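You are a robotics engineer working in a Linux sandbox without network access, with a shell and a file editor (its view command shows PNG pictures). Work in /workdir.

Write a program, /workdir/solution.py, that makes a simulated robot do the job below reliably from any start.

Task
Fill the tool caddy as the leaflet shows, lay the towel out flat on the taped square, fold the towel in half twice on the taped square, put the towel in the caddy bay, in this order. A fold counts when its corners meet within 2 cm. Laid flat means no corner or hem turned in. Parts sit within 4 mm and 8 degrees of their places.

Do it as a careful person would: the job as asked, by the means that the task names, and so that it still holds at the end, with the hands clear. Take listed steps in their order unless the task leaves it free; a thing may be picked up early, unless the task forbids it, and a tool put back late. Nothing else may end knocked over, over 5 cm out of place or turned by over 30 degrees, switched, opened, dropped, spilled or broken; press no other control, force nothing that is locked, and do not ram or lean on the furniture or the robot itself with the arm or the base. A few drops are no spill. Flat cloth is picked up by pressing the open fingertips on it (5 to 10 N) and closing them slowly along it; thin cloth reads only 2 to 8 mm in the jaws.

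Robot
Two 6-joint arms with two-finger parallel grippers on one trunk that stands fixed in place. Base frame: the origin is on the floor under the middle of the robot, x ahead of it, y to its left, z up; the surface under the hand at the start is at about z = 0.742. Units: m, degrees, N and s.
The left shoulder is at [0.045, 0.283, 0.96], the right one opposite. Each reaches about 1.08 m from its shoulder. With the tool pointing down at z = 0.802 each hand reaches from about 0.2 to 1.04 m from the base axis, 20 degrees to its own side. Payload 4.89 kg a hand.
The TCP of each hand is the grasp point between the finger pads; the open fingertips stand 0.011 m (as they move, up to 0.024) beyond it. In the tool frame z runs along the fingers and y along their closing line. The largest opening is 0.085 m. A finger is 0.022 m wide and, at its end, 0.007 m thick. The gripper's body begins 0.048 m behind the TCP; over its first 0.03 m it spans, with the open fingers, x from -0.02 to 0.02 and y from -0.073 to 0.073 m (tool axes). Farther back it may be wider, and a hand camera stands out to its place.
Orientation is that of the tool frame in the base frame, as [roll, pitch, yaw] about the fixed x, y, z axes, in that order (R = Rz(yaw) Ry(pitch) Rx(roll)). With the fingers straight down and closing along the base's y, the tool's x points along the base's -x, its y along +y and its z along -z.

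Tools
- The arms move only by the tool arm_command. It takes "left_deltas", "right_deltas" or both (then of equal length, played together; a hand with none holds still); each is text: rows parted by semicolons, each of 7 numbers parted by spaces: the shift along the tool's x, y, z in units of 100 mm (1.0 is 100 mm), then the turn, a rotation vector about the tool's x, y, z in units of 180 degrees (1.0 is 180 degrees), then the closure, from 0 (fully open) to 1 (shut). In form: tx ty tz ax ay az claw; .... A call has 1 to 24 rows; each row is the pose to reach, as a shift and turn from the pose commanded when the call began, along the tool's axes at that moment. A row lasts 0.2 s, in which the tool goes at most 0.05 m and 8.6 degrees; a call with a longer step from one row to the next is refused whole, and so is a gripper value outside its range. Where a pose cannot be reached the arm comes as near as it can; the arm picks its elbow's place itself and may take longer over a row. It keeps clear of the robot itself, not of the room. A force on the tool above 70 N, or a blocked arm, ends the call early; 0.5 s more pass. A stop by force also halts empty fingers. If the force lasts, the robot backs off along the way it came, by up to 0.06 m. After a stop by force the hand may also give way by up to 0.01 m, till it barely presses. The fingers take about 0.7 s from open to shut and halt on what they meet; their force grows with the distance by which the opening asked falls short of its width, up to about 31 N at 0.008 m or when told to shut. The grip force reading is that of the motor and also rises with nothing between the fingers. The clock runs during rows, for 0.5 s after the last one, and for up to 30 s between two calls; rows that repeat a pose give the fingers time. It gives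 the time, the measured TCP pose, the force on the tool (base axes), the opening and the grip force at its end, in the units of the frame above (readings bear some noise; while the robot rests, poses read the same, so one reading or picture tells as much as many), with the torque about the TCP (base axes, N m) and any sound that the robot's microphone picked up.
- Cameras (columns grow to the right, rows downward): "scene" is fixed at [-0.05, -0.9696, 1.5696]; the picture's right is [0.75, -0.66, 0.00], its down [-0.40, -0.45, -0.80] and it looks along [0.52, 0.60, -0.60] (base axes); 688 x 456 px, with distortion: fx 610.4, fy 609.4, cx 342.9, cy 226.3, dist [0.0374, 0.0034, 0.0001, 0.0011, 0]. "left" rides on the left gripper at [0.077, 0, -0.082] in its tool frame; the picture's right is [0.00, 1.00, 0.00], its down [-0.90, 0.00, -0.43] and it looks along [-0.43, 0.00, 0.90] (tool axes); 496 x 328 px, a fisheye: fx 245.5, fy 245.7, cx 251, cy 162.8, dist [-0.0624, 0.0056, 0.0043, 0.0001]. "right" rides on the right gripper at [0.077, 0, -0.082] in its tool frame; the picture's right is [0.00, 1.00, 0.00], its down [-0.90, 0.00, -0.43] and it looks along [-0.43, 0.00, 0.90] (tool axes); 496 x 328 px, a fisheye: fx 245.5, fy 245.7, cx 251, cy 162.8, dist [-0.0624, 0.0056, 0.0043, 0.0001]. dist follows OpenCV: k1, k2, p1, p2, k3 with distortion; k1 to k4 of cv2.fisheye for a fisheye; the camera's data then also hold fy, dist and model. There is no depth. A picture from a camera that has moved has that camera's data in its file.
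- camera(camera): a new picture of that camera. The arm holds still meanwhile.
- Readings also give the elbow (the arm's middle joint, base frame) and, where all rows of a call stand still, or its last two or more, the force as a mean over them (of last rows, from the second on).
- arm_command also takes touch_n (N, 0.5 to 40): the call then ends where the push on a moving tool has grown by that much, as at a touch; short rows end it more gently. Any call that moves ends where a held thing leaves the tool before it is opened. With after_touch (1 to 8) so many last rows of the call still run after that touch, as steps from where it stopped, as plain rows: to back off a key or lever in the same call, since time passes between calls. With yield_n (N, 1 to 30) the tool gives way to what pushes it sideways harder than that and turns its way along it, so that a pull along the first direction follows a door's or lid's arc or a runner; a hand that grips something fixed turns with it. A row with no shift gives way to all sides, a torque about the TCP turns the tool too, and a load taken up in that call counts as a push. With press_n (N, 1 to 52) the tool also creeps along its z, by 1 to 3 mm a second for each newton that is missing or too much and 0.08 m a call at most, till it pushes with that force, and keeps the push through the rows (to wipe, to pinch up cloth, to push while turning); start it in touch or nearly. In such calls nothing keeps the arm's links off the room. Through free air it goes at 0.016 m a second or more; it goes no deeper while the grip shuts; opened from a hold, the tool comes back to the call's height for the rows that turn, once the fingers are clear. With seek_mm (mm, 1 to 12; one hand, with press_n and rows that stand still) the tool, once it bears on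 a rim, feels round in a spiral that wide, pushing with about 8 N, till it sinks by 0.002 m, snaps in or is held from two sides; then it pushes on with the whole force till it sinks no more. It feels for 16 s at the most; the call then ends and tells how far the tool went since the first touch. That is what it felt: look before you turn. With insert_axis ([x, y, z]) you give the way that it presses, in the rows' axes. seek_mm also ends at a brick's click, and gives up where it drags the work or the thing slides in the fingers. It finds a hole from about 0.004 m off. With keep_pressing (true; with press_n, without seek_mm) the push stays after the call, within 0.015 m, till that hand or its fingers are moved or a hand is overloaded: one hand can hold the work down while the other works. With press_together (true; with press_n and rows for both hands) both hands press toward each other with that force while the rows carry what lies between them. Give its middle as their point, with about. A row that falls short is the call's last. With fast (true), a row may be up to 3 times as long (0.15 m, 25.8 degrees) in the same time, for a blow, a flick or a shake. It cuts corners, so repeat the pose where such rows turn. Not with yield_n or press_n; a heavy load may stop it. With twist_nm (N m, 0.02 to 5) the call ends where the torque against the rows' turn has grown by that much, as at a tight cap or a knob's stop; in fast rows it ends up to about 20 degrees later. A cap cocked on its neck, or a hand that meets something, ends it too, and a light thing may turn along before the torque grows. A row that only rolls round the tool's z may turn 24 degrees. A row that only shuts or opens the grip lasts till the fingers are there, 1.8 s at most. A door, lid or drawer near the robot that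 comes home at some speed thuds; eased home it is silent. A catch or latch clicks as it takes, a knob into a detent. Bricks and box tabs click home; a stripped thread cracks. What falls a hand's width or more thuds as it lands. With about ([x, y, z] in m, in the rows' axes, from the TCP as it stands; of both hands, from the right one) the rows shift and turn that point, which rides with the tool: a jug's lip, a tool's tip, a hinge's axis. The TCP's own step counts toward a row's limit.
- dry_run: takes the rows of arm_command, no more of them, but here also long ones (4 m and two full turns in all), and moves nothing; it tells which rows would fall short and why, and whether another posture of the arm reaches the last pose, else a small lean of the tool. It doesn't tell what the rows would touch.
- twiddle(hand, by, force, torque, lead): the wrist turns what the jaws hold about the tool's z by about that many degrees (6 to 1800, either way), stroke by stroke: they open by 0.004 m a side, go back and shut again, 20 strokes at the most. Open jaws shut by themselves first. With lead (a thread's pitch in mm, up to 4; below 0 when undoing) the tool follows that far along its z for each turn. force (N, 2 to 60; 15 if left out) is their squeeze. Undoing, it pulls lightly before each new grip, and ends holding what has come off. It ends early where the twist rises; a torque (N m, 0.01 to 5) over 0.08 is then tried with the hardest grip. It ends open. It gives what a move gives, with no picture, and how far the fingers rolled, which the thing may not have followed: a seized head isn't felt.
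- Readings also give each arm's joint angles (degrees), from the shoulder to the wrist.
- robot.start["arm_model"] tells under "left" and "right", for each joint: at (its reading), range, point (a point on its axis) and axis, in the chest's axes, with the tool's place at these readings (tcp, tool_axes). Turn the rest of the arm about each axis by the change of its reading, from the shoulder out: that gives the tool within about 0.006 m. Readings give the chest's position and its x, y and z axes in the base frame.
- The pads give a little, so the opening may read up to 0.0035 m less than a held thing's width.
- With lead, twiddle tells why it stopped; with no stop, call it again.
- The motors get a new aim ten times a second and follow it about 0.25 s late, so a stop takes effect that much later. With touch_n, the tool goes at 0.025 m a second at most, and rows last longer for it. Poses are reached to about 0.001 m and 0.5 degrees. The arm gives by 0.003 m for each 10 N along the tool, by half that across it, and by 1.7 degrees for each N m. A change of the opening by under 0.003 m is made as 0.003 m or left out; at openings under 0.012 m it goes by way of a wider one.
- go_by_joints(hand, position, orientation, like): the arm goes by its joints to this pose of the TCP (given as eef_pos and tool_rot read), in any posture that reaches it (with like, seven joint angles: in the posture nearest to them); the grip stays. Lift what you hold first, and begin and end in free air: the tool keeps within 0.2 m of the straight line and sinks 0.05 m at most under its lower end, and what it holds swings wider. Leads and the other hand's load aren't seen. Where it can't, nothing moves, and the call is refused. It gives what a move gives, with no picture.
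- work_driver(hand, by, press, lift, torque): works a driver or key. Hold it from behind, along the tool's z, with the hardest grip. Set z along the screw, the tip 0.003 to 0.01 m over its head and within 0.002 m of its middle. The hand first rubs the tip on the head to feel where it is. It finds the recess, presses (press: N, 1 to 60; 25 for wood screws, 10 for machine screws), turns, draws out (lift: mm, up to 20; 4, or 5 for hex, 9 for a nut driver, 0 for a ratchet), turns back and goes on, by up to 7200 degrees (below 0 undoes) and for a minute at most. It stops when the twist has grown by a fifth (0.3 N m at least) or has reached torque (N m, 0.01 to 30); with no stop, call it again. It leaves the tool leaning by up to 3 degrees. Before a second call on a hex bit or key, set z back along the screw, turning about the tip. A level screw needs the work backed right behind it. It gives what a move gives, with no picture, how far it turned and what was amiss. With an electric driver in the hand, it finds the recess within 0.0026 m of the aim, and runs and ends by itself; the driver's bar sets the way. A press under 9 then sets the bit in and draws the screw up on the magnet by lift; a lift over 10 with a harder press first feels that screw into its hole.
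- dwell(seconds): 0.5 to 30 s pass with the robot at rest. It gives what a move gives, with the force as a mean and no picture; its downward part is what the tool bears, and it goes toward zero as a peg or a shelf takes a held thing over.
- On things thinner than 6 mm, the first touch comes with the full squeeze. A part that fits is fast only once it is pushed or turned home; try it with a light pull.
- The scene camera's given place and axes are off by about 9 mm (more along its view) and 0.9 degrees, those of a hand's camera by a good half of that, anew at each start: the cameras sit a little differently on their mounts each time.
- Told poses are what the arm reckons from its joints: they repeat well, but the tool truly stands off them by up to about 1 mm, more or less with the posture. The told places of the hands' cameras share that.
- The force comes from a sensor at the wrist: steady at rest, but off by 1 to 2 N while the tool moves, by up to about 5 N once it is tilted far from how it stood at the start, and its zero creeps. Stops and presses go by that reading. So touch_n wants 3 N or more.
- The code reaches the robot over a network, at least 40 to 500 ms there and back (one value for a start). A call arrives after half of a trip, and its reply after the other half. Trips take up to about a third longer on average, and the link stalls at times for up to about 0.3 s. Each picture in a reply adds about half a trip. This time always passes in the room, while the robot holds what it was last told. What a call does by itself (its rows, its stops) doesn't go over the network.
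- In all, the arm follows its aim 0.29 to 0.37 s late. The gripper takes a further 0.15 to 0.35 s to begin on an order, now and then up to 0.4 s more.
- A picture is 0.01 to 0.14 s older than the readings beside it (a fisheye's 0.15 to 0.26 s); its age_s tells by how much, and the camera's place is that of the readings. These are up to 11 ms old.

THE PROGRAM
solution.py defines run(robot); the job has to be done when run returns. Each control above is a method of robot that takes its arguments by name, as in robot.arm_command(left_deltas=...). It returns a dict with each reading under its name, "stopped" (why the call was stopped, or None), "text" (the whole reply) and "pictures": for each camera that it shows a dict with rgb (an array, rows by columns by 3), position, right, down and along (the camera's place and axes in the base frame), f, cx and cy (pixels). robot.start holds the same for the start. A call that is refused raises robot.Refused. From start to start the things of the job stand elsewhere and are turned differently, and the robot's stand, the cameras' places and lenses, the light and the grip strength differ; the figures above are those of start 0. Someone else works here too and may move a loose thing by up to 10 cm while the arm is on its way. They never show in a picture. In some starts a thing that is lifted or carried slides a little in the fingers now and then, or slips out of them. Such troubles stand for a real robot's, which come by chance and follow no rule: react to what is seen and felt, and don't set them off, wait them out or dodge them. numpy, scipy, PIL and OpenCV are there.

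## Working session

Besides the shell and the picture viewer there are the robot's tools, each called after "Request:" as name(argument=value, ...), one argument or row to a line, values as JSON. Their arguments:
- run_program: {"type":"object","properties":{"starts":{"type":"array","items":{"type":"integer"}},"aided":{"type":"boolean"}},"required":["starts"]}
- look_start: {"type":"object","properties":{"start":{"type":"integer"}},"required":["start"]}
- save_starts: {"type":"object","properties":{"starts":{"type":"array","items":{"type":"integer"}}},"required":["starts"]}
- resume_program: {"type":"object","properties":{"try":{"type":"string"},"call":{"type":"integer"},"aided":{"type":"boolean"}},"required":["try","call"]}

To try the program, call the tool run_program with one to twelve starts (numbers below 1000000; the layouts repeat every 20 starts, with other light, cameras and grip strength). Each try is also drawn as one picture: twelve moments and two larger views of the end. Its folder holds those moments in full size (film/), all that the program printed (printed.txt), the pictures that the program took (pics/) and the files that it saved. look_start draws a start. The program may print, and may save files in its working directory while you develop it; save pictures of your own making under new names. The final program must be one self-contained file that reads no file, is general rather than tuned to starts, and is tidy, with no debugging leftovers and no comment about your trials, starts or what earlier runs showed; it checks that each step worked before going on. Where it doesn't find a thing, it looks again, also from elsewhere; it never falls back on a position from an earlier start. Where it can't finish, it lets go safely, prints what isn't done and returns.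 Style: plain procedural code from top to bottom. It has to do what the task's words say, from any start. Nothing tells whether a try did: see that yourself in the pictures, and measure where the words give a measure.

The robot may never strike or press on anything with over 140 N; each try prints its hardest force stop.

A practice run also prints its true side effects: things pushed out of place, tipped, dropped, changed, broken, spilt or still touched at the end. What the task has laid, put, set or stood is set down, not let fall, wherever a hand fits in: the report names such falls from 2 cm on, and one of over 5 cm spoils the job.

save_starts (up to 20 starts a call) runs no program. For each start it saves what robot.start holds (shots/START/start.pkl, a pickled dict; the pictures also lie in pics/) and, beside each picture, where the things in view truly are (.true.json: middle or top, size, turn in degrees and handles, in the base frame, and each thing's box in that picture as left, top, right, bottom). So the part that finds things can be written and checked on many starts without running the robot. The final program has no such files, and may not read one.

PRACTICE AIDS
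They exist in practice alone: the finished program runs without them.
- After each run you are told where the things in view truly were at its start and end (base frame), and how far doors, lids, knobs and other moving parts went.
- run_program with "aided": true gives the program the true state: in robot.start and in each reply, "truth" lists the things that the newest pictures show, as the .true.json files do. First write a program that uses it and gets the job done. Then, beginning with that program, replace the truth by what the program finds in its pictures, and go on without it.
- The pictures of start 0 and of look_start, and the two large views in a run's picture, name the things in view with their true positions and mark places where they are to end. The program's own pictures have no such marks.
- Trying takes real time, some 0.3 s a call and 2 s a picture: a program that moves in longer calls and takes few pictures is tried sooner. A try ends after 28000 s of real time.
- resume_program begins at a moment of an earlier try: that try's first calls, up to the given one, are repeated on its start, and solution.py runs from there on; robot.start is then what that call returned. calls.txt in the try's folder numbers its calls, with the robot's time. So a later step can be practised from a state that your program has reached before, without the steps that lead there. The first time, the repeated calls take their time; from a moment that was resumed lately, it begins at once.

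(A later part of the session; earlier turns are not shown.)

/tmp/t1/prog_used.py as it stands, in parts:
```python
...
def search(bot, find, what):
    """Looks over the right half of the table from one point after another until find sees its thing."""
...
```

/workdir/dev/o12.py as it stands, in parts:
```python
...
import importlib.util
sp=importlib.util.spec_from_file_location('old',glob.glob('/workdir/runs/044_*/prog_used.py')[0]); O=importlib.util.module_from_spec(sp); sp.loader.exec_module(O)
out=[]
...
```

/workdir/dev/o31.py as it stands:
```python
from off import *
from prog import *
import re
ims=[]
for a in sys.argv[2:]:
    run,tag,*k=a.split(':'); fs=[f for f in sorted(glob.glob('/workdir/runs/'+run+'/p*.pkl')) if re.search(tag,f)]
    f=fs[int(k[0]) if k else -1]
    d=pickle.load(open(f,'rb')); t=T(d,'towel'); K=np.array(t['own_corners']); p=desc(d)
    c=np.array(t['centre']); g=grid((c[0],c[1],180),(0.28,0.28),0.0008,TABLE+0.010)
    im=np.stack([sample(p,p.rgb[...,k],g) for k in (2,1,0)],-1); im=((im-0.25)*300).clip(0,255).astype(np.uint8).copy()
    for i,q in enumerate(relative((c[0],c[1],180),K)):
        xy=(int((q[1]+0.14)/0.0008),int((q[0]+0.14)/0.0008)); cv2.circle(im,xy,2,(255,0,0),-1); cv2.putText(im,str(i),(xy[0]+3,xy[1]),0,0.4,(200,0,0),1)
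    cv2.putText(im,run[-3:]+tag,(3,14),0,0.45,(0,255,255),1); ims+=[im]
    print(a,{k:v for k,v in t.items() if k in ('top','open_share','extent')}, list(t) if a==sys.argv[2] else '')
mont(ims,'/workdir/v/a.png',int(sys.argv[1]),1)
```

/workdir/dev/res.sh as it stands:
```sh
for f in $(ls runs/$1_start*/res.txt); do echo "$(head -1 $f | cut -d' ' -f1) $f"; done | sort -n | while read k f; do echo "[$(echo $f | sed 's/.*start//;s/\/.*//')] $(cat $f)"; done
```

Request:
run_program(
  starts=[540,541,542,543,544,545,546,547,548,549,550,551],
  aided=true,
)

```text
start 540: the program ran to its end; ended at 413 s after 249 calls; force stops 0; side effects: none; picture: runs/079_start540/film.png
truly, at the start (base frame, m): tool caddy middle [0.571, -0.225, 0.756], turned -93.0 degrees; agate mortar middle [0.483, -0.424, 0.761], turned -94.0 degrees; brass sieve middle [0.556, -0.428, 0.76], turned -94.0 degrees; agate pestle middle [0.613, -0.432, 0.783], turned -94.0 degrees; powder brush middle [0.664, -0.436, 0.797], turned -94.0 degrees; micro spatula middle [0.715, -0.439, 0.802], turned -94.0 degrees; towel middle [0.616, 0.095, 0.76], its own corners [[0.59, 0.02, 0.743], [0.549, 0.111, 0.743], [0.603, 0.226, 0.743], [0.725, 0.074, 0.743]], 30% lying open; taped square top [0.65, 0.16, 0.742], turned -90.0 degrees; caddy bay top [0.534, -0.223, 0.746], turned -93.0 degrees; white drying tray middle [0.595, -0.431, 0.754], turned -94.0 degrees; grinding kit leaflet middle [0.891, -0.361, 0.875], turned -95.0 degrees
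truly, at the end (base frame, m): tool caddy middle [0.571, -0.225, 0.756], turned -93.0 degrees; agate mortar middle [0.689, -0.14, 0.775], turned -2.0 degrees; brass sieve middle [0.686, -0.207, 0.776], turned -1.0 degrees; agate pestle middle [0.684, -0.259, 0.785], turned -3.0 degrees; powder brush middle [0.682, -0.299, 0.799], turned -3.0 degrees; micro spatula middle [0.68, -0.334, 0.804], turned -93.0 degrees; towel middle [0.539, -0.224, 0.753], its own corners [[0.61, -0.304, 0.753], [0.611, -0.301, 0.747], [0.619, -0.297, 0.747], [0.614, -0.302, 0.751]], 25% lying open; taped square top [0.65, 0.16, 0.742], turned -90.0 degrees; caddy bay top [0.534, -0.223, 0.746], turned -93.0 degrees; white drying tray middle [0.596, -0.431, 0.754], turned -94.0 degrees; grinding kit leaflet middle [0.891, -0.361, 0.875], turned -95.0 degrees

start 541: the program ran to its end; ended at 398 s after 225 calls; force stops 0; side effects: none; picture: runs/079_start541/film.png
truly, at the start (base frame, m): tool caddy middle [0.624, -0.077, 0.756], turned -93.0 degrees; agate mortar middle [0.478, -0.285, 0.761], turned -90.0 degrees; brass sieve middle [0.551, -0.286, 0.76], turned -90.0 degrees; agate pestle middle [0.609, -0.286, 0.783], turned -90.0 degrees; powder brush middle [0.66, -0.286, 0.797], turned -90.0 degrees; micro spatula middle [0.711, -0.286, 0.802], turned -90.0 degrees; towel middle [0.535, 0.241, 0.759], its own corners [[0.491, 0.153, 0.743], [0.51, 0.292, 0.751], [0.501, 0.405, 0.743], [0.678, 0.206, 0.743]], 36% lying open; taped square top [0.65, 0.31, 0.742], turned -90.0 degrees; caddy bay top [0.588, -0.075, 0.746], turned -93.0 degrees; white drying tray middle [0.591, -0.286, 0.754], turned -90.0 degrees; grinding kit leaflet middle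 [0.919, -0.189, 0.875], turned -88.0 degrees
truly, at the end (base frame, m): tool caddy middle [0.624, -0.077, 0.756], turned -93.0 degrees; agate mortar middle [0.744, 0.005, 0.775], turned -4.0 degrees; brass sieve middle [0.74, -0.063, 0.776], turned -4.0 degrees; agate pestle middle [0.738, -0.114, 0.785], turned -3.0 degrees; powder brush middle [0.735, -0.152, 0.799], turned -4.0 degrees; micro spatula middle [0.733, -0.189, 0.804], turned -93.0 degrees; towel middle [0.591, -0.079, 0.751], its own corners [[0.662, -0.161, 0.758], [0.661, -0.161, 0.747], [0.667, -0.16, 0.748], [0.667, -0.157, 0.753]], 25% lying open; taped square top [0.65, 0.31, 0.742], turned -90.0 degrees; caddy bay top [0.588, -0.075, 0.746], turned -93.0 degrees; white drying tray middle [0.591, -0.286, 0.754], turned -90.0 degrees; grinding kit leaflet middle [0.919, -0.189, 0.875], turned -88.0 degrees

start 542: the program ran to its end; ended at 462 s after 255 calls; force stops 0; side effects: none; picture: runs/079_start542/film.png
truly, at the start (base frame, m): tool caddy middle [0.447, -0.068, 0.756], turned -161.0 degrees; agate mortar middle [0.327, -0.325, 0.761], turned -90.0 degrees; brass sieve middle [0.4, -0.325, 0.76], turned -90.0 degrees; agate pestle middle [0.458, -0.325, 0.783], turned -90.0 degrees; powder brush middle [0.509, -0.325, 0.797], turned -90.0 degrees; micro spatula middle [0.56, -0.325, 0.802], turned -90.0 degrees; towel middle [0.4, 0.183, 0.759], its own corners [[0.331, 0.112, 0.743], [0.33, 0.197, 0.762], [0.423, 0.341, 0.743], [0.489, 0.111, 0.764]], 33% lying open; taped square top [0.5, 0.26, 0.742], turned -90.0 degrees; caddy bay top [0.435, -0.034, 0.746], turned -161.0 degrees; grinding kit leaflet middle [0.755, -0.2, 0.875], turned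 -98.0 degrees; white drying tray middle [0.44, -0.325, 0.754], turned -90.0 degrees
truly, at the end (base frame, m): tool caddy middle [0.448, -0.068, 0.756], turned -161.0 degrees; agate mortar middle [0.572, -0.146, 0.775], turned -70.0 degrees; brass sieve middle [0.507, -0.17, 0.776], turned -71.0 degrees; agate pestle middle [0.458, -0.186, 0.785], turned -71.0 degrees; powder brush middle [0.421, -0.199, 0.799], turned -94.0 degrees; micro spatula middle [0.387, -0.21, 0.804], turned -161.0 degrees; towel middle [0.435, -0.035, 0.751], its own corners [[0.524, -0.096, 0.757], [0.528, -0.081, 0.749], [0.532, -0.085, 0.75], [0.527, -0.09, 0.753]], 26% lying open; taped square top [0.5, 0.26, 0.742], turned -90.0 degrees; caddy bay top [0.436, -0.033, 0.746], turned -161.0 degrees; white drying tray middle [0.44, -0.325, 0.754], turned -90.0 degrees; grinding kit leaflet middle [0.755, -0.2, 0.875], turned -98.0 degrees

start 543: the program ran to its end; ended at 403 s after 225 calls; force stops 0; side effects: none; picture: runs/079_start543/film.png
truly, at the start (base frame, m): tool caddy middle [0.522, -0.098, 0.756], turned 178.0 degrees; agate mortar middle [0.377, -0.325, 0.761], turned -90.0 degrees; brass sieve middle [0.45, -0.325, 0.76], turned -90.0 degrees; agate pestle middle [0.508, -0.325, 0.783], turned -90.0 degrees; powder brush middle [0.559, -0.325, 0.797], turned -90.0 degrees; micro spatula middle [0.61, -0.325, 0.802], turned -90.0 degrees; towel middle [0.438, 0.155, 0.758], its own corners [[0.396, 0.101, 0.743], [0.373, 0.196, 0.757], [0.438, 0.306, 0.743], [0.537, 0.076, 0.743]], 32% lying open; taped square top [0.55, 0.26, 0.742], turned -90.0 degrees; caddy bay top [0.524, -0.062, 0.746], turned 178.0 degrees; grinding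 kit leaflet middle [0.825, -0.132, 0.875], turned -96.0 degrees; white drying tray middle [0.49, -0.325, 0.754], turned -90.0 degrees
truly, at the end (base frame, m): tool caddy middle [0.522, -0.098, 0.756], turned 178.0 degrees; agate mortar middle [0.607, -0.217, 0.775], turned -92.0 degrees; brass sieve middle [0.539, -0.215, 0.776], turned -92.0 degrees; agate pestle middle [0.488, -0.211, 0.785], turned -93.0 degrees; powder brush middle [0.448, -0.21, 0.799], turned -93.0 degrees; micro spatula middle [0.413, -0.209, 0.804], turned 178.0 degrees; towel middle [0.518, -0.059, 0.756], its own corners [[0.587, -0.141, 0.754], [0.601, -0.121, 0.747], [0.586, -0.141, 0.747], [0.59, -0.138, 0.75]], 24% lying open; taped square top [0.55, 0.26, 0.742], turned -90.0 degrees; caddy bay top [0.524, -0.062, 0.746], turned 178.0 degrees; grinding kit leaflet middle [0.825, -0.132, 0.875], turned -96.0 degrees; white drying tray middle [0.49, -0.325, 0.754], turned -90.0 degrees

start 544: the program ran to its end; ended at 403 s after 228 calls; force stops 0; side effects: none; picture: runs/079_start544/film.png
truly, at the start (base frame, m): tool caddy middle [0.491, -0.206, 0.756], turned -103.0 degrees; agate mortar middle [0.377, -0.425, 0.761], turned -90.0 degrees; brass sieve middle [0.45, -0.425, 0.76], turned -90.0 degrees; agate pestle middle [0.508, -0.425, 0.783], turned -90.0 degrees; powder brush middle [0.559, -0.425, 0.797], turned -90.0 degrees; micro spatula middle [0.61, -0.425, 0.802], turned -90.0 degrees; towel middle [0.442, 0.036, 0.759], its own corners [[0.397, -0.03, 0.743], [0.421, 0.099, 0.753], [0.436, 0.19, 0.743], [0.553, -0.022, 0.743]], 32% lying open; taped square top [0.55, 0.16, 0.742], turned -90.0 degrees; caddy bay top [0.455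, -0.198, 0.746], turned -103.0 degrees; white drying tray middle [0.49, -0.425, 0.754], turned -90.0 degrees; grinding kit leaflet middle [0.807, -0.232, 0.875], turned -91.0 degrees
truly, at the end (base frame, m): tool caddy middle [0.491, -0.206, 0.756], turned -103.0 degrees; agate mortar middle [0.624, -0.143, 0.775], turned -13.0 degrees; brass sieve middle [0.608, -0.21, 0.776], turned -12.0 degrees; agate pestle middle [0.597, -0.26, 0.785], turned -13.0 degrees; powder brush middle [0.588, -0.298, 0.799], turned -13.0 degrees; micro spatula middle [0.58, -0.334, 0.804], turned -103.0 degrees; towel middle [0.452, -0.198, 0.754], its own corners [[0.509, -0.296, 0.753], [0.506, -0.283, 0.747], [0.502, -0.29, 0.748], [0.515, -0.292, 0.749]], 25% lying open; taped square top [0.55, 0.16, 0.742], turned -90.0 degrees; caddy bay top [0.456, -0.198, 0.746], turned -103.0 degrees; white drying tray middle [0.49, -0.425, 0.754], turned -90.0 degrees; grinding kit leaflet middle [0.807, -0.232, 0.875], turned -91.0 degrees

start 545: the program ran to its end; ended at 420 s after 250 calls; force stops 0; side effects: none; picture: runs/079_start545/film.png
truly, at the start (base frame, m): tool caddy middle [0.594, -0.176, 0.756], turned -94.0 degrees; agate mortar middle [0.485, -0.382, 0.761], turned -92.0 degrees; brass sieve middle [0.558, -0.384, 0.76], turned -92.0 degrees; agate pestle middle [0.616, -0.386, 0.783], turned -92.0 degrees; powder brush middle [0.667, -0.387, 0.797], turned -92.0 degrees; micro spatula middle [0.718, -0.389, 0.802], turned -92.0 degrees; towel middle [0.582, 0.112, 0.759], its own corners [[0.569, 0.026, 0.743], [0.506, 0.14, 0.769], [0.523, 0.265, 0.743], [0.676, 0.093, 0.743]], 33% lying open; taped square top [0.65, 0.21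, 0.742], turned -90.0 degrees; caddy bay top [0.557, -0.173, 0.746], turned -94.0 degrees; white drying tray middle [0.598, -0.385, 0.754], turned -92.0 degrees; grinding kit leaflet middle [0.918, -0.289, 0.875], turned -76.0 degrees
truly, at the end (base frame, m): tool caddy middle [0.594, -0.175, 0.756], turned -94.0 degrees; agate mortar middle [0.716, -0.094, 0.775], turned -4.0 degrees; brass sieve middle [0.711, -0.162, 0.776], turned 1.0 degrees; agate pestle middle [0.707, -0.213, 0.785], turned -4.0 degrees; powder brush middle [0.704, -0.252, 0.799], turned -3.0 degrees; micro spatula middle [0.701, -0.288, 0.804], turned -95.0 degrees; towel middle [0.558, -0.169, 0.752], its own corners [[0.633, -0.253, 0.753], [0.61, -0.257, 0.747], [0.618, -0.252, 0.747], [0.636, -0.246, 0.753]], 26% lying open; taped square top [0.65, 0.21, 0.742], turned -90.0 degrees; caddy bay top [0.558, -0.172, 0.746], turned -94.0 degrees; white drying tray middle [0.597, -0.385, 0.754], turned -92.0 degrees; grinding kit leaflet middle [0.918, -0.289, 0.875], turned -76.0 degrees

start 546: the program ran to its end; ended at 537 s after 263 calls; force stops 0; side effects: none; picture: runs/079_start546/film.png
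truly, at the start (base frame, m): tool caddy middle [0.627, -0.119, 0.756], turned -92.0 degrees; agate mortar middle [0.485, -0.328, 0.761], turned -91.0 degrees; brass sieve middle [0.558, -0.329, 0.76], turned -91.0 degrees; agate pestle middle [0.616, -0.329, 0.783], turned -91.0 degrees; powder brush middle [0.667, -0.33, 0.797], turned -91.0 degrees; micro spatula middle [0.718, -0.33, 0.802], turned -91.0 degrees; towel middle [0.572, 0.261, 0.759], its own corners [[0.525, 0.195, 0.743], [0.511, 0.3, 0.743], [0.59, 0.402, 0.743], [0.658, 0.211, 0.743]], 32% lying open; taped square top [0.65, 0.26, 0.742], turned -90.0 degrees; caddy bay top [0.591, -0.117, 0.746], turned -92.0 degrees; white drying tray middle [0.598, -0.329, 0.754], turned -91.0 degrees; grinding kit leaflet middle [0.914, -0.254, 0.875], turned -93.0 degrees
truly, at the end (base frame, m): tool caddy middle [0.627, -0.118, 0.756], turned -92.0 degrees; agate mortar middle [0.745, -0.031, 0.775], turned -2.0 degrees; brass sieve middle [0.743, -0.1, 0.776], turned -2.0 degrees; agate pestle middle [0.741, -0.151, 0.785], turned -1.0 degrees; powder brush middle [0.74, -0.19, 0.799], turned -2.0 degrees; micro spatula middle [0.74, -0.227, 0.804], turned -92.0 degrees; towel middle [0.586, -0.118, 0.754], its own corners [[0.656, -0.201, 0.755], [0.659, -0.196, 0.747], [0.667, -0.194, 0.747], [0.662, -0.195, 0.753]], 25% lying open; taped square top [0.65, 0.26, 0.742], turned -90.0 degrees; caddy bay top [0.591, -0.117, 0.746], turned -92.0 degrees; white drying tray middle [0.598, -0.329, 0.754], turned -91.0 degrees; grinding kit leaflet middle [0.914, -0.254, 0.875], turned -93.0 degrees

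start 547: the program ran to its end; ended at 441 s after 234 calls; force stops 0; side effects: none; picture: runs/079_start547/film.png
truly, at the start (base frame, m): tool caddy middle [0.609, -0.26, 0.756], turned -100.0 degrees; agate mortar middle [0.486, -0.478, 0.761], turned -88.0 degrees; brass sieve middle [0.559, -0.475, 0.76], turned -88.0 degrees; agate pestle middle [0.617, -0.473, 0.783], turned -88.0 degrees; powder brush middle [0.668, -0.471, 0.797], turned -88.0 degrees; micro spatula middle [0.719, -0.469, 0.802], turned -88.0 degrees; towel middle [0.59, 0.035, 0.759], its own corners [[0.546, -0.03, 0.743], [0.525, 0.073, 0.756], [0.586, 0.193, 0.744], [0.682, -0.026, 0.743]], 32% lying open; taped square top [0.65, 0.11, 0.742], turned -90.0 degrees; caddy bay top [0.573, -0.253, 0.746], turned -100.0 degrees; grinding kit leaflet middle [0.918, -0.371, 0.875], turned -95.0 degrees; white drying tray middle [0.599, -0.474, 0.754], turned -88.0 degrees
truly, at the end (base frame, m): tool caddy middle [0.609, -0.26, 0.756], turned -100.0 degrees; agate mortar middle [0.738, -0.192, 0.775], turned -10.0 degrees; brass sieve middle [0.726, -0.259, 0.776], turned -10.0 degrees; agate pestle middle [0.718, -0.309, 0.785], turned -10.0 degrees; powder brush middle [0.71, -0.347, 0.799], turned -10.0 degrees; micro spatula middle [0.704, -0.384, 0.804], turned -100.0 degrees; towel middle [0.574, -0.254, 0.751], its own corners [[0.626, -0.35, 0.756], [0.635, -0.342, 0.747], [0.632, -0.35, 0.747], [0.633, -0.346, 0.753]], 26% lying open; taped square top [0.65, 0.11, 0.742], turned -90.0 degrees; caddy bay top [0.573, -0.254, 0.746], turned -100.0 degrees; white drying tray middle [0.599, -0.474, 0.754], turned -88.0 degrees; grinding kit leaflet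 middle [0.918, -0.371, 0.875], turned -95.0 degrees

start 548: the program ran to its end; ended at 399 s after 230 calls; force stops 0; side effects: none; picture: runs/079_start548/film.png
truly, at the start (base frame, m): tool caddy middle [0.516, -0.174, 0.756], turned -87.0 degrees; agate mortar middle [0.438, -0.381, 0.761], turned -89.0 degrees; brass sieve middle [0.511, -0.379, 0.76], turned -89.0 degrees; agate pestle middle [0.569, -0.378, 0.783], turned -89.0 degrees; powder brush middle [0.62, -0.377, 0.797], turned -89.0 degrees; micro spatula middle [0.671, -0.376, 0.802], turned -89.0 degrees; towel middle [0.495, 0.176, 0.76], its own corners [[0.464, 0.114, 0.743], [0.463, 0.233, 0.757], [0.476, 0.326, 0.743], [0.606, 0.122, 0.744]], 31% lying open; taped square top [0.6, 0.21, 0.742], turned -90.0 degrees; caddy bay top [0.479, -0.176, 0.746], turned -87.0 degrees; white drying tray middle [0.551, -0.379, 0.754], turned -89.0 degrees; grinding kit leaflet middle [0.862, -0.204, 0.875], turned -97.0 degrees
truly, at the end (base frame, m): tool caddy middle [0.516, -0.174, 0.756], turned -87.0 degrees; agate mortar middle [0.627, -0.079, 0.775], turned 3.0 degrees; brass sieve middle [0.629, -0.146, 0.776], turned 3.0 degrees; agate pestle middle [0.632, -0.199, 0.785], turned 2.0 degrees; powder brush middle [0.635, -0.237, 0.799], turned 3.0 degrees; micro spatula middle [0.636, -0.273, 0.804], turned -87.0 degrees; towel middle [0.48, -0.177, 0.751], its own corners [[0.556, -0.25, 0.753], [0.554, -0.254, 0.747], [0.56, -0.253, 0.749], [0.561, -0.252, 0.751]], 25% lying open; taped square top [0.6, 0.21, 0.742], turned -90.0 degrees; caddy bay top [0.48, -0.176, 0.746], turned -87.0 degrees; white drying tray middle [0.551, -0.379, 0.754],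 turned -89.0 degrees; grinding kit leaflet middle [0.862, -0.204, 0.875], turned -97.0 degrees

start 549: the program ran to its end; ended at 445 s after 229 calls; force stops 0; side effects: none; picture: runs/079_start549/film.png
truly, at the start (base frame, m): tool caddy middle [0.519, -0.186, 0.756], turned -90.0 degrees; agate mortar middle [0.377, -0.375, 0.761], turned -90.0 degrees; brass sieve middle [0.45, -0.375, 0.76], turned -90.0 degrees; agate pestle middle [0.508, -0.375, 0.783], turned -90.0 degrees; powder brush middle [0.559, -0.375, 0.797], turned -90.0 degrees; micro spatula middle [0.61, -0.375, 0.802], turned -90.0 degrees; towel middle [0.508, 0.109, 0.759], its own corners [[0.457, 0.018, 0.743], [0.424, 0.132, 0.746], [0.51, 0.276, 0.743], [0.615, 0.039, 0.743]], 35% lying open; taped square top [0.55, 0.21, 0.742], turned -90.0 degrees; caddy bay top [0.482, -0.186, 0.746], turned -90.0 degrees; white drying tray middle [0.49, -0.375, 0.754], turned -90.0 degrees; grinding kit leaflet middle [0.831, -0.22, 0.875], turned -77.0 degrees
truly, at the end (base frame, m): tool caddy middle [0.519, -0.186, 0.756], turned -90.0 degrees; agate mortar middle [0.633, -0.096, 0.775], turned 0.0 degrees; brass sieve middle [0.633, -0.162, 0.776], turned 2.0 degrees; agate pestle middle [0.634, -0.215, 0.785], turned 0.0 degrees; powder brush middle [0.634, -0.254, 0.799], turned 0.0 degrees; micro spatula middle [0.634, -0.29, 0.804], turned -90.0 degrees; towel middle [0.483, -0.187, 0.753], its own corners [[0.557, -0.266, 0.755], [0.554, -0.256, 0.747], [0.561, -0.259, 0.749], [0.557, -0.269, 0.752]], 25% lying open; taped square top [0.55, 0.21, 0.742], turned -90.0 degrees; caddy bay top [0.482, -0.186, 0.746], turned -90.0 degrees; white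 drying tray middle [0.49, -0.375, 0.754], turned -90.0 degrees; grinding kit leaflet middle [0.831, -0.22, 0.875], turned -77.0 degrees

start 550: the program ran to its end; ended at 474 s after 256 calls; force stops 0; side effects: none; picture: runs/079_start550/film.png
truly, at the start (base frame, m): tool caddy middle [0.629, -0.278, 0.756], turned -94.0 degrees; agate mortar middle [0.527, -0.475, 0.761], turned -90.0 degrees; brass sieve middle [0.6, -0.475, 0.76], turned -90.0 degrees; agate pestle middle [0.658, -0.475, 0.783], turned -90.0 degrees; powder brush middle [0.709, -0.475, 0.797], turned -90.0 degrees; micro spatula middle [0.76, -0.475, 0.802], turned -90.0 degrees; towel middle [0.677, 0.07, 0.758], its own corners [[0.62, 0.022, 0.743], [0.6, 0.106, 0.754], [0.714, 0.229, 0.743], [0.776, -0.017, 0.743]], 36% lying open; taped square top [0.7, 0.11, 0.742], turned -90.0 degrees; caddy bay top [0.593, -0.275, 0.746], turned -94.0 degrees; white drying tray middle [0.64, -0.475, 0.754], turned -90.0 degrees
truly, at the end (base frame, m): tool caddy middle [0.628, -0.277, 0.756], turned -94.0 degrees; agate mortar middle [0.75, -0.196, 0.775], turned -4.0 degrees; brass sieve middle [0.744, -0.264, 0.776], turned -4.0 degrees; agate pestle middle [0.74, -0.315, 0.785], turned -15.0 degrees; powder brush middle [0.738, -0.355, 0.799], turned -8.0 degrees; micro spatula middle [0.735, -0.39, 0.804], turned -94.0 degrees; towel middle [0.589, -0.273, 0.753], its own corners [[0.656, -0.358, 0.756], [0.661, -0.351, 0.747], [0.669, -0.343, 0.749], [0.664, -0.355, 0.753]], 25% lying open; taped square top [0.7, 0.11, 0.742], turned -90.0 degrees; caddy bay top [0.592, -0.274, 0.746], turned -94.0 degrees; white drying tray middle [0.64, -0.475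, 0.754], turned -90.0 degrees; grinding kit leaflet middle [0.972, -0.339, 0.875], turned -87.0 degrees

start 551: the program ran to its end; ended at 411 s after 227 calls; force stops 0; side effects: none; picture: runs/079_start551/film.png
truly, at the start (base frame, m): tool caddy middle [0.515, -0.129, 0.756], turned -91.0 degrees; agate mortar middle [0.427, -0.325, 0.761], turned -90.0 degrees; brass sieve middle [0.5, -0.325, 0.76], turned -90.0 degrees; agate pestle middle [0.558, -0.325, 0.783], turned -90.0 degrees; powder brush middle [0.609, -0.325, 0.797], turned -90.0 degrees; micro spatula middle [0.66, -0.325, 0.802], turned -90.0 degrees; towel middle [0.481, 0.194, 0.756], its own corners [[0.422, 0.122, 0.743], [0.408, 0.22, 0.743], [0.466, 0.35, 0.743], [0.635, 0.174, 0.744]], 37% lying open; taped square top [0.6, 0.26, 0.742], turned -90.0 degrees; caddy bay top [0.479, -0.128, 0.746], turned -91.0 degrees; white drying tray middle [0.54, -0.325, 0.754], turned -90.0 degrees; grinding kit leaflet middle [0.865, -0.227, 0.875], turned -89.0 degrees
truly, at the end (base frame, m): tool caddy middle [0.516, -0.128, 0.756], turned -91.0 degrees; agate mortar middle [0.632, -0.04, 0.775], turned 0.0 degrees; brass sieve middle [0.63, -0.107, 0.776], turned -1.0 degrees; agate pestle middle [0.63, -0.159, 0.785], turned -1.0 degrees; powder brush middle [0.629, -0.198, 0.799], turned -1.0 degrees; micro spatula middle [0.629, -0.235, 0.804], turned -91.0 degrees; towel middle [0.472, -0.122, 0.754], its own corners [[0.545, -0.205, 0.76], [0.543, -0.198, 0.747], [0.552, -0.191, 0.747], [0.549, -0.202, 0.751]], 25% lying open; taped square top [0.6, 0.26, 0.742], turned -90.0 degrees; caddy bay top [0.479, -0.128, 0.746], turned -91.0 degrees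; white drying tray middle [0.54, -0.324, 0.754], turned -90.0 degrees; grinding kit leaflet middle [0.865, -0.227, 0.875], turned -89.0 degrees
```

```bash
cd /workdir; bash dev/res.sh 079
```

```text
[540] parts [-2,2] [-1,2] [0,2] [0,1] [0,2] t160
lay z[1,1,1,2] open 0.98 top 12 a1.011 hem32 g[24,29] curl ->fold_first
  ONCE  [2,0,1] [3,7,-1] top 12 len [180,175] at [-24,-40] ->fold_second g[35,29]
  ONCE  [3,1,1] [2,3,0] top 12 len [178,172] at [-36,-53] ->fold_second g[77,24] share0.60 z[2]
  TWICE [1,-3,2] [-5,0,10] [-11,2,11] S12/15 ->stow g[48,97] share0.00 z[64]
  BAY   [8,4,5] [3,-1,9] [-1,-3,11] S11/12 True centre [5,-2] t412 g[64] share0.00 z[66]
PRINT The caddy is filled, and the towel lies in its bay, folded twice.
[541] parts [1,-1] [0,-2] [1,-1] [0,0] [0,-1] t173
lay z[2,1,1,1] open 0.98 top 11 a1.030 hem32 g[28,28] curl ->fold_first
  ONCE  [4,-2,0] [-4,1,2] top 15 len [178,182] at [-33,-35] ->fold_second g[37,32]
  TWICE [-2,-5,2] [-1,3,9] [-5,-2,12] S7/12 ->stow g[103,71] share0.00 z[54]
  BAY   [6,1,6] [6,4,11] [1,0,16] S7/11 True centre [4,-3] t397 g[69] share0.00 z[77]
PRINT The caddy is filled, and the towel lies in its bay, folded twice.
[542] parts [-1,2] [1,1] [0,1] [0,1] [-1,1] t187
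lay z[2,12,1,7] open 0.99 top 12 a1.037 hem32 drawn hem32 g[32,24] curll ->uncurl
lay z[2,1,1,7] open 0.98 top 7 a1.047 g[27] ->fold_first
  ONCE  [4,0,1] [-7,6,15] top 16 len [181,176] at [39,38] ->fold_second g[24,36]
  TWICE [1,-3,5] [2,0,12] [-3,-2,15] S5/12 ->stow g[48,72] share0.00 z[51]
  BAY   [2,-5,8] [-4,-8,11] [-9,-13,15] S15/17 True centre [2,-1] t461 g[68] share0.00 z[72]
PRINT The caddy is filled, and the towel lies in its bay, folded twice.
[543] parts [1,0] [1,-1] [-1,0] [0,-1] [0,0] t170
lay z[2,1,1,2] open 0.99 top 10 a1.025 hem32 g[27,24] curl ->fold_first
  ONCE  [2,-1,1] [-5,0,2] top 13 len [182,180] at [29,8] ->fold_second g[27,27]
  TWICE [0,-1,3] [2,1,11] [-5,-2,14] S7/13 ->stow g[105,59] share0.00 z[52]
  BAY   [-14,-20,5] [-10,-17,8] [-13,-20,12] S25/25 True centre [-2,-5] t402 g[73] share0.00 z[82]
PRINT The caddy is filled, and the towel lies in its bay, folded twice.
[544] parts [0,2] [0,1] [0,2] [0,1] [1,1] t174
lay z[1,1,2,1] open 0.98 top 9 a1.029 hem32 g[24,32] curl ->fold_first
  ONCE  [-1,2,1] [-4,1,2] top 10 len [181,180] at [34,-1] ->fold_second g[24,36]
  TWICE [2,1,3] [18,3,8] [11,0,11] S18/19 ->stow g[32,68] share0.00 z[56]
  BAY   [-2,-8,6] [11,-7,7] [6,-12,11] S13/14 True centre [-3,-2] t403 g[64] share0.00 z[70]
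PRINT The caddy is filled, and the towel lies in its bay, folded twice.
[545] parts [1,0] [1,-1] [0,0] [0,0] [0,0] t166
lay z[2,1,1,3] open 0.98 top 12 a1.031 hem32 g[36,32] curl ->fold_first
  ONCE  [2,-1,1] [-8,2,2] top 12 len [182,176] at [-27,-35] ->fold_second g[27,27]
  TWICE [-1,-2,2] [21,9,10] [9,7,14] S23/25 ->stow g[27,53] share0.00 z[57]
  TWICE [3,4,3] [23,16,10] [18,11,10] S28/29 ->stow g[65] share0.99 z[1]
  BAY   [8,6,5] [25,13,11] [23,6,11] S28/28 True centre [-1,-1] t419 g[77] share0.00 z[81]
PRINT The caddy is filled, and the towel lies in its bay, folded twice.
[546] parts [0,2] [0,0] [0,1] [0,1] [2,0] t199
lay z[1,1,1,2] open 0.97 top 11 a1.015 hem32 drawn hem32 g[23,23] curl ->fold_first
  ONCE  [1,2,1] [-2,6,2] top 12 len [180,179] at [-28,-29] ->fold_second g[39,39]
  ONCE  [1,1,2] [-1,2,4] top 13 len [179,175] at [-40,-39] ->fold_second g[88,31] share0.62 z[2]
  TWICE [2,-1,2] [-6,1,12] [-16,-1,12] S17/20 ->stow g[60,109] share0.00 z[64]
  BAY   [8,2,5] [3,1,11] [-3,-5,13] S13/15 True centre [-4,-1] t536 g[68] share0.00 z[65]
PRINT The caddy is filled, and the towel lies in its bay, folded twice.
[547] parts [0,0] [0,0] [1,1] [0,1] [0,0] t184
lay z[1,1,1,2] open 0.98 top 11 a1.029 hem32 drawn hem32 g[25,29] curl ->fold_first
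  ONCE  [5,-2,0] [-5,-2,1] top 16 len [178,180] at [-22,-11] ->fold_second g[29,29]
  TWICE [-2,-6,1] [1,2,12] [-7,-2,12] S9/13 ->stow g[84,44] share0.00 z[54]
  BAY   [-2,-8,5] [-1,-4,11] [-7,-9,14] S12/15 True centre [2,0] t440 g[80] share0.00 z[70]
PRINT The caddy is filled, and the towel lies in its bay, folded twice.
[548] parts [1,0] [-1,0] [0,-1] [1,0] [0,0] t182
lay z[1,1,1,2] open 0.98 top 10 a1.034 hem32 g[24,29] curl ->fold_first
  ONCE  [1,2,1] [-1,3,2] top 11 len [181,178] at [-18,-34] ->fold_second g[24,48]
  TWICE [2,-1,3] [6,2,10] [0,11,9] S12/13 ->stow g[97,53] share0.00 z[56]
  BAY   [6,1,7] [7,2,9] [2,4,11] S7/8 True centre [1,-2] t399 g[73] share0.00 z[70]
PRINT The caddy is filled, and the towel lies in its bay, folded twice.
[549] parts [-1,1] [-1,2] [0,1] [0,1] [0,1] t199
lay z[1,1,1,2] open 0.99 top 11 a1.035 hem32 g[24,24] curl ->fold_first
  ONCE  [2,2,1] [0,4,2] top 11 len [180,179] at [33,-36] ->fold_second g[24,29]
  TWICE [2,-2,3] [4,-7,10] [-1,-1,16] S8/15 ->stow g[51,61] share0.00 z[55]
  BAY   [7,-3,7] [3,-13,10] [3,-10,13] S13/14 True centre [1,-1] t444 g[48] share0.26 z[78]
PRINT The caddy is filled, and the towel lies in its bay, folded twice.
[550] parts [1,0] [0,-1] [-1,0] [0,-1] [0,0] t203
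lay z[1,4,1,2] open 0.98 top 9 a1.026 hem32 g[23,30] curll ->uncurl
lay z[1,1,1,2] open 0.99 top 7 a1.040 g[27] ->fold_first
  ONCE  [-7,3,2] [-4,1,2] top 9 len [184,180] at [-22,-29] ->fold_second g[23,23]
  TWICE [3,7,5] [4,2,10] [-5,-2,13] S11/13 ->stow g[46,49] share0.00 z[57]
  BAY   [7,9,7] [3,-4,11] [-4,-7,14] S19/21 True centre [-2,1] t473 g[72] share0.00 z[82]
PRINT The caddy is filled, and the towel lies in its bay, folded twice.
[551] parts [-1,1] [-1,1] [0,1] [-1,1] [0,0] t177
lay z[2,1,1,2] open 0.99 top 14 a1.030 hem32 g[29,32] curl ->fold_first
  ONCE  [-2,1,1] [-2,4,2] top 10 len [179,180] at [-17,-38] ->fold_second g[29,29]
  TWICE [2,1,2] [-1,-4,9] [-5,-5,12] S9/13 ->stow g[48,67] share0.00 z[56]
  BAY   [9,7,5] [6,-4,9] [2,-7,18] S15/20 True centre [-7,3] t410 g[60] share0.00 z[69]
PRINT The caddy is filled, and the towel lies in its bay, folded twice.
```

```bash
cd /workdir; cat > dev/o37.py <<'EOF'
import glob,re,numpy as np,sys
rows=[]
for f in sorted(glob.glob('/workdir/runs/0[5-9]*/res.txt')):
    dr=f.rsplit('/',1)[0]
    try: src=open(dr+'/prog_used.py').read()
    except: continue
    m=re.search(r'radius = (.*)',src); rad=m.group(1) if m else ''
    sh=re.search(r'/ 2 - (0\.\d+)',rad); ins=re.search(r'\{"left": (0\.0\d+), "right": (0\.0\d+)\}',src)
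    retry=0
    for l in open(f):
        if l.strip().startswith('ONCE') and 'share' in l: retry=1
        if l.strip().startswith('TWICE'):
            v=[list(map(int,x.split(','))) for x in re.findall(r'\[(-?\d+,-?\d+,-?\d+)\]',l)[:3]]
            g=re.findall(r'g\[(\d+),(\d+)\]',l)
            if g and len(v)==3: rows.append((int(g[-1][0]),int(g[-1][1]),dr.split('/')[-1].replace('start',''),sh and sh.group(1),retry,v))
            break
print(len(rows))
for r in sorted(rows): 
    if r[3]: print(*r[:5],*[str(tuple(x[:2])).replace(' ','') for x in r[5]])
EOF
python3 dev/o37.py
```

```text
61
27 53 079_545 0.013 0 (-1,-2) (21,9) (9,7)
32 68 079_544 0.013 0 (2,1) (18,3) (11,0)
34 65 071_423 0.010 0 (5,9) (11,4) (4,0)
36 65 052_480 0.043 0 (3,3) (10,-3) (7,-2)
41 52 052_460 0.043 0 (7,-1) (8,-2) (2,6)
43 32 071_460 0.010 0 (5,3) (8,-1) (6,5)
43 60 071_421 0.010 0 (6,0) (10,1) (4,0)
44 27 065_409 0.043 0 (9,3) (10,-3) (-117,72)
44 28 052_582 0.043 0 (5,5) (16,1) (6,6)
44 65 052_547 0.043 0 (5,3) (8,5) (5,8)
44 65 065_430 0.043 0 (5,0) (8,5) (3,5)
45 48 065_411 0.043 0 (7,3) (6,-4) (2,-4)
46 49 079_550 0.013 0 (3,7) (4,2) (-5,-2)
47 29 052_546 0.043 0 (7,4) (9,0) (5,2)
47 44 065_502 0.043 0 (2,1) (-1,11) (-7,10)
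48 31 065_432 0.043 0 (7,2) (9,-3) (7,0)
48 41 070_409 0.043 0 (5,1) (12,-5) (8,2)
48 67 079_551 0.013 0 (2,1) (-1,-4) (-5,-5)
48 68 052_416 0.043 0 (3,5) (5,9) (-1,1)
48 68 071_430 0.010 0 (6,2) (12,3) (3,3)
48 72 079_542 0.013 0 (1,-3) (2,0) (-3,-2)
48 80 052_562 0.043 0 (18,-17) (19,-19) (15,-18)
48 97 079_540 0.013 1 (1,-3) (-5,0) (-11,2)
49 30 071_405 0.010 0 (6,4) (10,-4) (11,-1)
51 37 052_463 0.043 0 (22,-16) (33,-7) (30,3)
51 61 079_549 0.013 0 (2,-2) (4,-7) (-1,-1)
52 40 052_526 0.043 0 (4,7) (17,5) (-10,17)
52 48 052_542 0.043 0 (17,-17) (21,-15) (17,-16)
52 61 071_419 0.010 0 (3,-2) (7,0) (3,4)
52 65 071_546 0.010 0 (2,4) (0,-6) (-6,-5)
53 41 071_432 0.010 1 (4,1) (9,0) (3,5)
53 73 071_527 0.010 0 (7,2) (11,1) (4,3)
55 67 052_419 0.043 0 (6,2) (9,-4) (3,-1)
56 36 065_522 0.043 0 (21,-14) (31,-11) (33,1)
56 64 065_424 0.043 0 (7,-1) (8,-5) (5,-1)
59 31 071_522 0.010 0 (23,-17) (16,-18) (17,12)
60 60 071_409 0.010 0 (4,-3) (8,-6) (4,-4)
60 109 079_546 0.013 1 (2,-1) (-6,1) (-16,-1)
63 32 052_527 0.043 0 (8,4) (13,11) (10,11)
64 72 065_503 0.043 0 (7,2) (6,1) (3,1)
76 60 065_421 0.043 0 (0,1) (1,-1) (-3,-1)
76 65 065_418 0.043 0 (0,-6) (3,-2) (-1,-3)
80 65 065_405 0.043 0 (5,3) (14,6) (10,12)
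84 44 079_547 0.013 0 (-2,-6) (1,2) (-7,-2)
97 53 079_548 0.013 0 (2,-1) (6,2) (0,11)
103 71 079_541 0.013 0 (-2,-5) (-1,3) (-5,-2)
105 59 079_543 0.013 0 (0,-1) (2,1) (-5,-2)
109 39 071_502 0.010 0 (22,-10) (30,-14) (5,-3)
109 59 065_414 0.043 0 (5,2) (5,0) (0,4)
```

```bash
cd /workdir/dev; python3 o31.py 3 '079_start545:once' '079_start545:twice:0' '079_start543:bay' '079_start544:once' '079_start544:twice:0' '079_start550:bay' >/dev/null; grep -v " pic " ../runs/079_start545/log.txt | grep -A14 "pinch" | tail -62 | head -20 | cut -c1-260
```

```text
158  253.1  886 carry              l [0.6862,0.2884,0.8856] F[0.5,0.5,0.2] gap 0.0027 g7 | r [0.4934,0.1757,0.8849] F[-0.4,0.0,0.6] gap 0.0027 g7  
161  256.5  915 carry              l [0.737,0.2018,0.7915] F[-0.2,0.0,0.2] gap 0.0027 g7 | r [0.5512,0.0785,0.7903] F[-0.5,0.2,1.5] gap 0.0027 g7  
162  258.6  929 let_go_of_edge     l [0.7498,0.1802,0.7914] F[-0.2,0.1,0.4] gap 0.0496 g0 | r [0.5642,0.0566,0.7907] F[-0.9,-0.6,0.6] gap 0.0496 g0  
163  259.6  931 let_go_of_edge     l [0.7495,0.1802,0.8361] F[0.3,-0.5,-0.2] gap 0.0496 g0 | r [0.5641,0.0566,0.8362] F[-0.6,-0.5,0.5] gap 0.0496 g0  
164  261.3  933 pat                l [0.7549,0.1921,0.8158] F[-0.2,-0.3,0.2] gap 0.0000 g22 | r [0.55,0.0677,0.8154] F[-0.5,-0.4,1.0] gap 0.0000 g22  
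165  263.2  942 pat                l [0.7568,0.19,0.7761] F[-0.5,-0.3,0.1] gap 0.0000 g22 | r [0.5513,0.0652,0.776] F[-0.4,0.3,1.2] gap 0.0000 g22  
166  265.1  958 pat                l [0.7585,0.1869,0.7683] F[-1.1,1.2,7.0] T[0.05,-0.05,0.04] R[180.0,-0.2,31.5] gap 0.0000 g22 | r [0.553,0.0622,0.7689] F[-0.7,-0.9,2.0] T[0.12,-0.11,0.01] R[180.0,0.2,-148.7] gap 0.0000 g22 {'press_n': 7} 
167  266.2  964 pat                l [0.7582,0.1874,0.8119] F[-0.4,0.5,-0.5] gap 0.0000 g21 | r [0.5529,0.0621,0.815] F[0.3,0.4,0.5] gap 0.0000 g22  
168  267.6  967 pat                l [0.7619,0.1803,0.8168] F[-0.5,-0.1,0.6] gap 0.0000 g22 | r [0.5574,0.0561,0.8164] F[-1.0,-0.5,0.5] gap 0.0000 g22  
169  269.7  973 pat                l [0.764,0.178,0.7758] F[-0.2,0.2,0.7] gap 0.0000 g22 | r [0.5584,0.0528,0.7759] F[0.3,-0.6,1.2] gap 0.0000 g22  
170  271.6  986 pat                l [0.7658,0.1753,0.7683] F[0.2,-0.2,6.6] T[-0.04,0.02,0.04] R[-180.0,-0.1,30.9] gap 0.0000 g21 | r [0.5598,0.0502,0.7689] F[-0.6,-0.3,1.9] T[0.08,-0.1,0.02] R[180.0,0.2,-148.7] gap 0.0000 g22 {'press_n': 7} 
--
180  290.6 1040 pinch              l [0.4684,0.1548,0.7665] F[-0.9,2.0,3.0] T[-0.19,-0.04,0.01] R[177.8,19.7,122.5] gap 0.0491 g0 | r [0.5289,0.0619,0.764] F[-0.9,-1.3,6.8] T[0.0,0.06,0.01] R[-178.1,0.5,-56.8] gap 0.0491 g2 {'press_n': 7} 
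181  293.8 1068 pinch              l [0.4853,0.166,0.769] F[-0.9,0.0,7.7] T[-0.11,0.02,-0.03] R[175.7,19.9,122.1] gap 0.0027 g6 | r [0.5457,0.0729,0.7674] F[-3.0,1.2,7.7] T[-0.08,-0.14,0.0] R[-175.9,0.4,-56.7] gap 0.0053 g27 {'press_n': 7} 
183  297.5 1104 carry              l [0.5189,0.1885,0.8254] F[-0.4,0.7,1.7] gap 0.0027 g5 | r [0.5805,0.0954,0.8222] F[-0.2,0.5,0.2] gap 0.0048 g27  
185  301.1 1138 carry              l [0.6708,0.2859,0.7839] F[-0.3,1.3,2.7] gap 0.0027 g5 | r [0.731,0.1943,0.7822] F[-0.6,-0.1,0.6] gap 0.0048 g26  
186  303.2 1151 fold_second        l [0.6708,0.2858,0.784] F[-0.2,1.6,2.6] gap 0.0399 g0 | r [0.7309,0.1944,0.7823] F[-0.7,-0.5,0.4] gap 0.0399 g0  
187  304.7 1161 fold_second        l [0.7044,0.308,0.784] F[-0.8,0.8,2.1] gap 0.0399 g0 | r [0.7645,0.2158,0.7832] F[-0.6,0.4,-0.1] gap 0.0399 g0  
188  305.8 1168 fold_second        l [0.7042,0.3082,0.8258] F[-0.5,1.4,1.8] gap 0.0399 g0 | r [0.7646,0.2161,0.8254] F[0.1,0.3,0.3] gap 0.0399 g0  
189  307.4 1171 pat                l [0.6888,0.2883,0.8189] F[-0.2,1.5,2.1] gap 0.0000 g21 | r [0.7566,0.1797,0.8163] F[-0.3,0.2,-0.8] gap 0.0000 g22  
```

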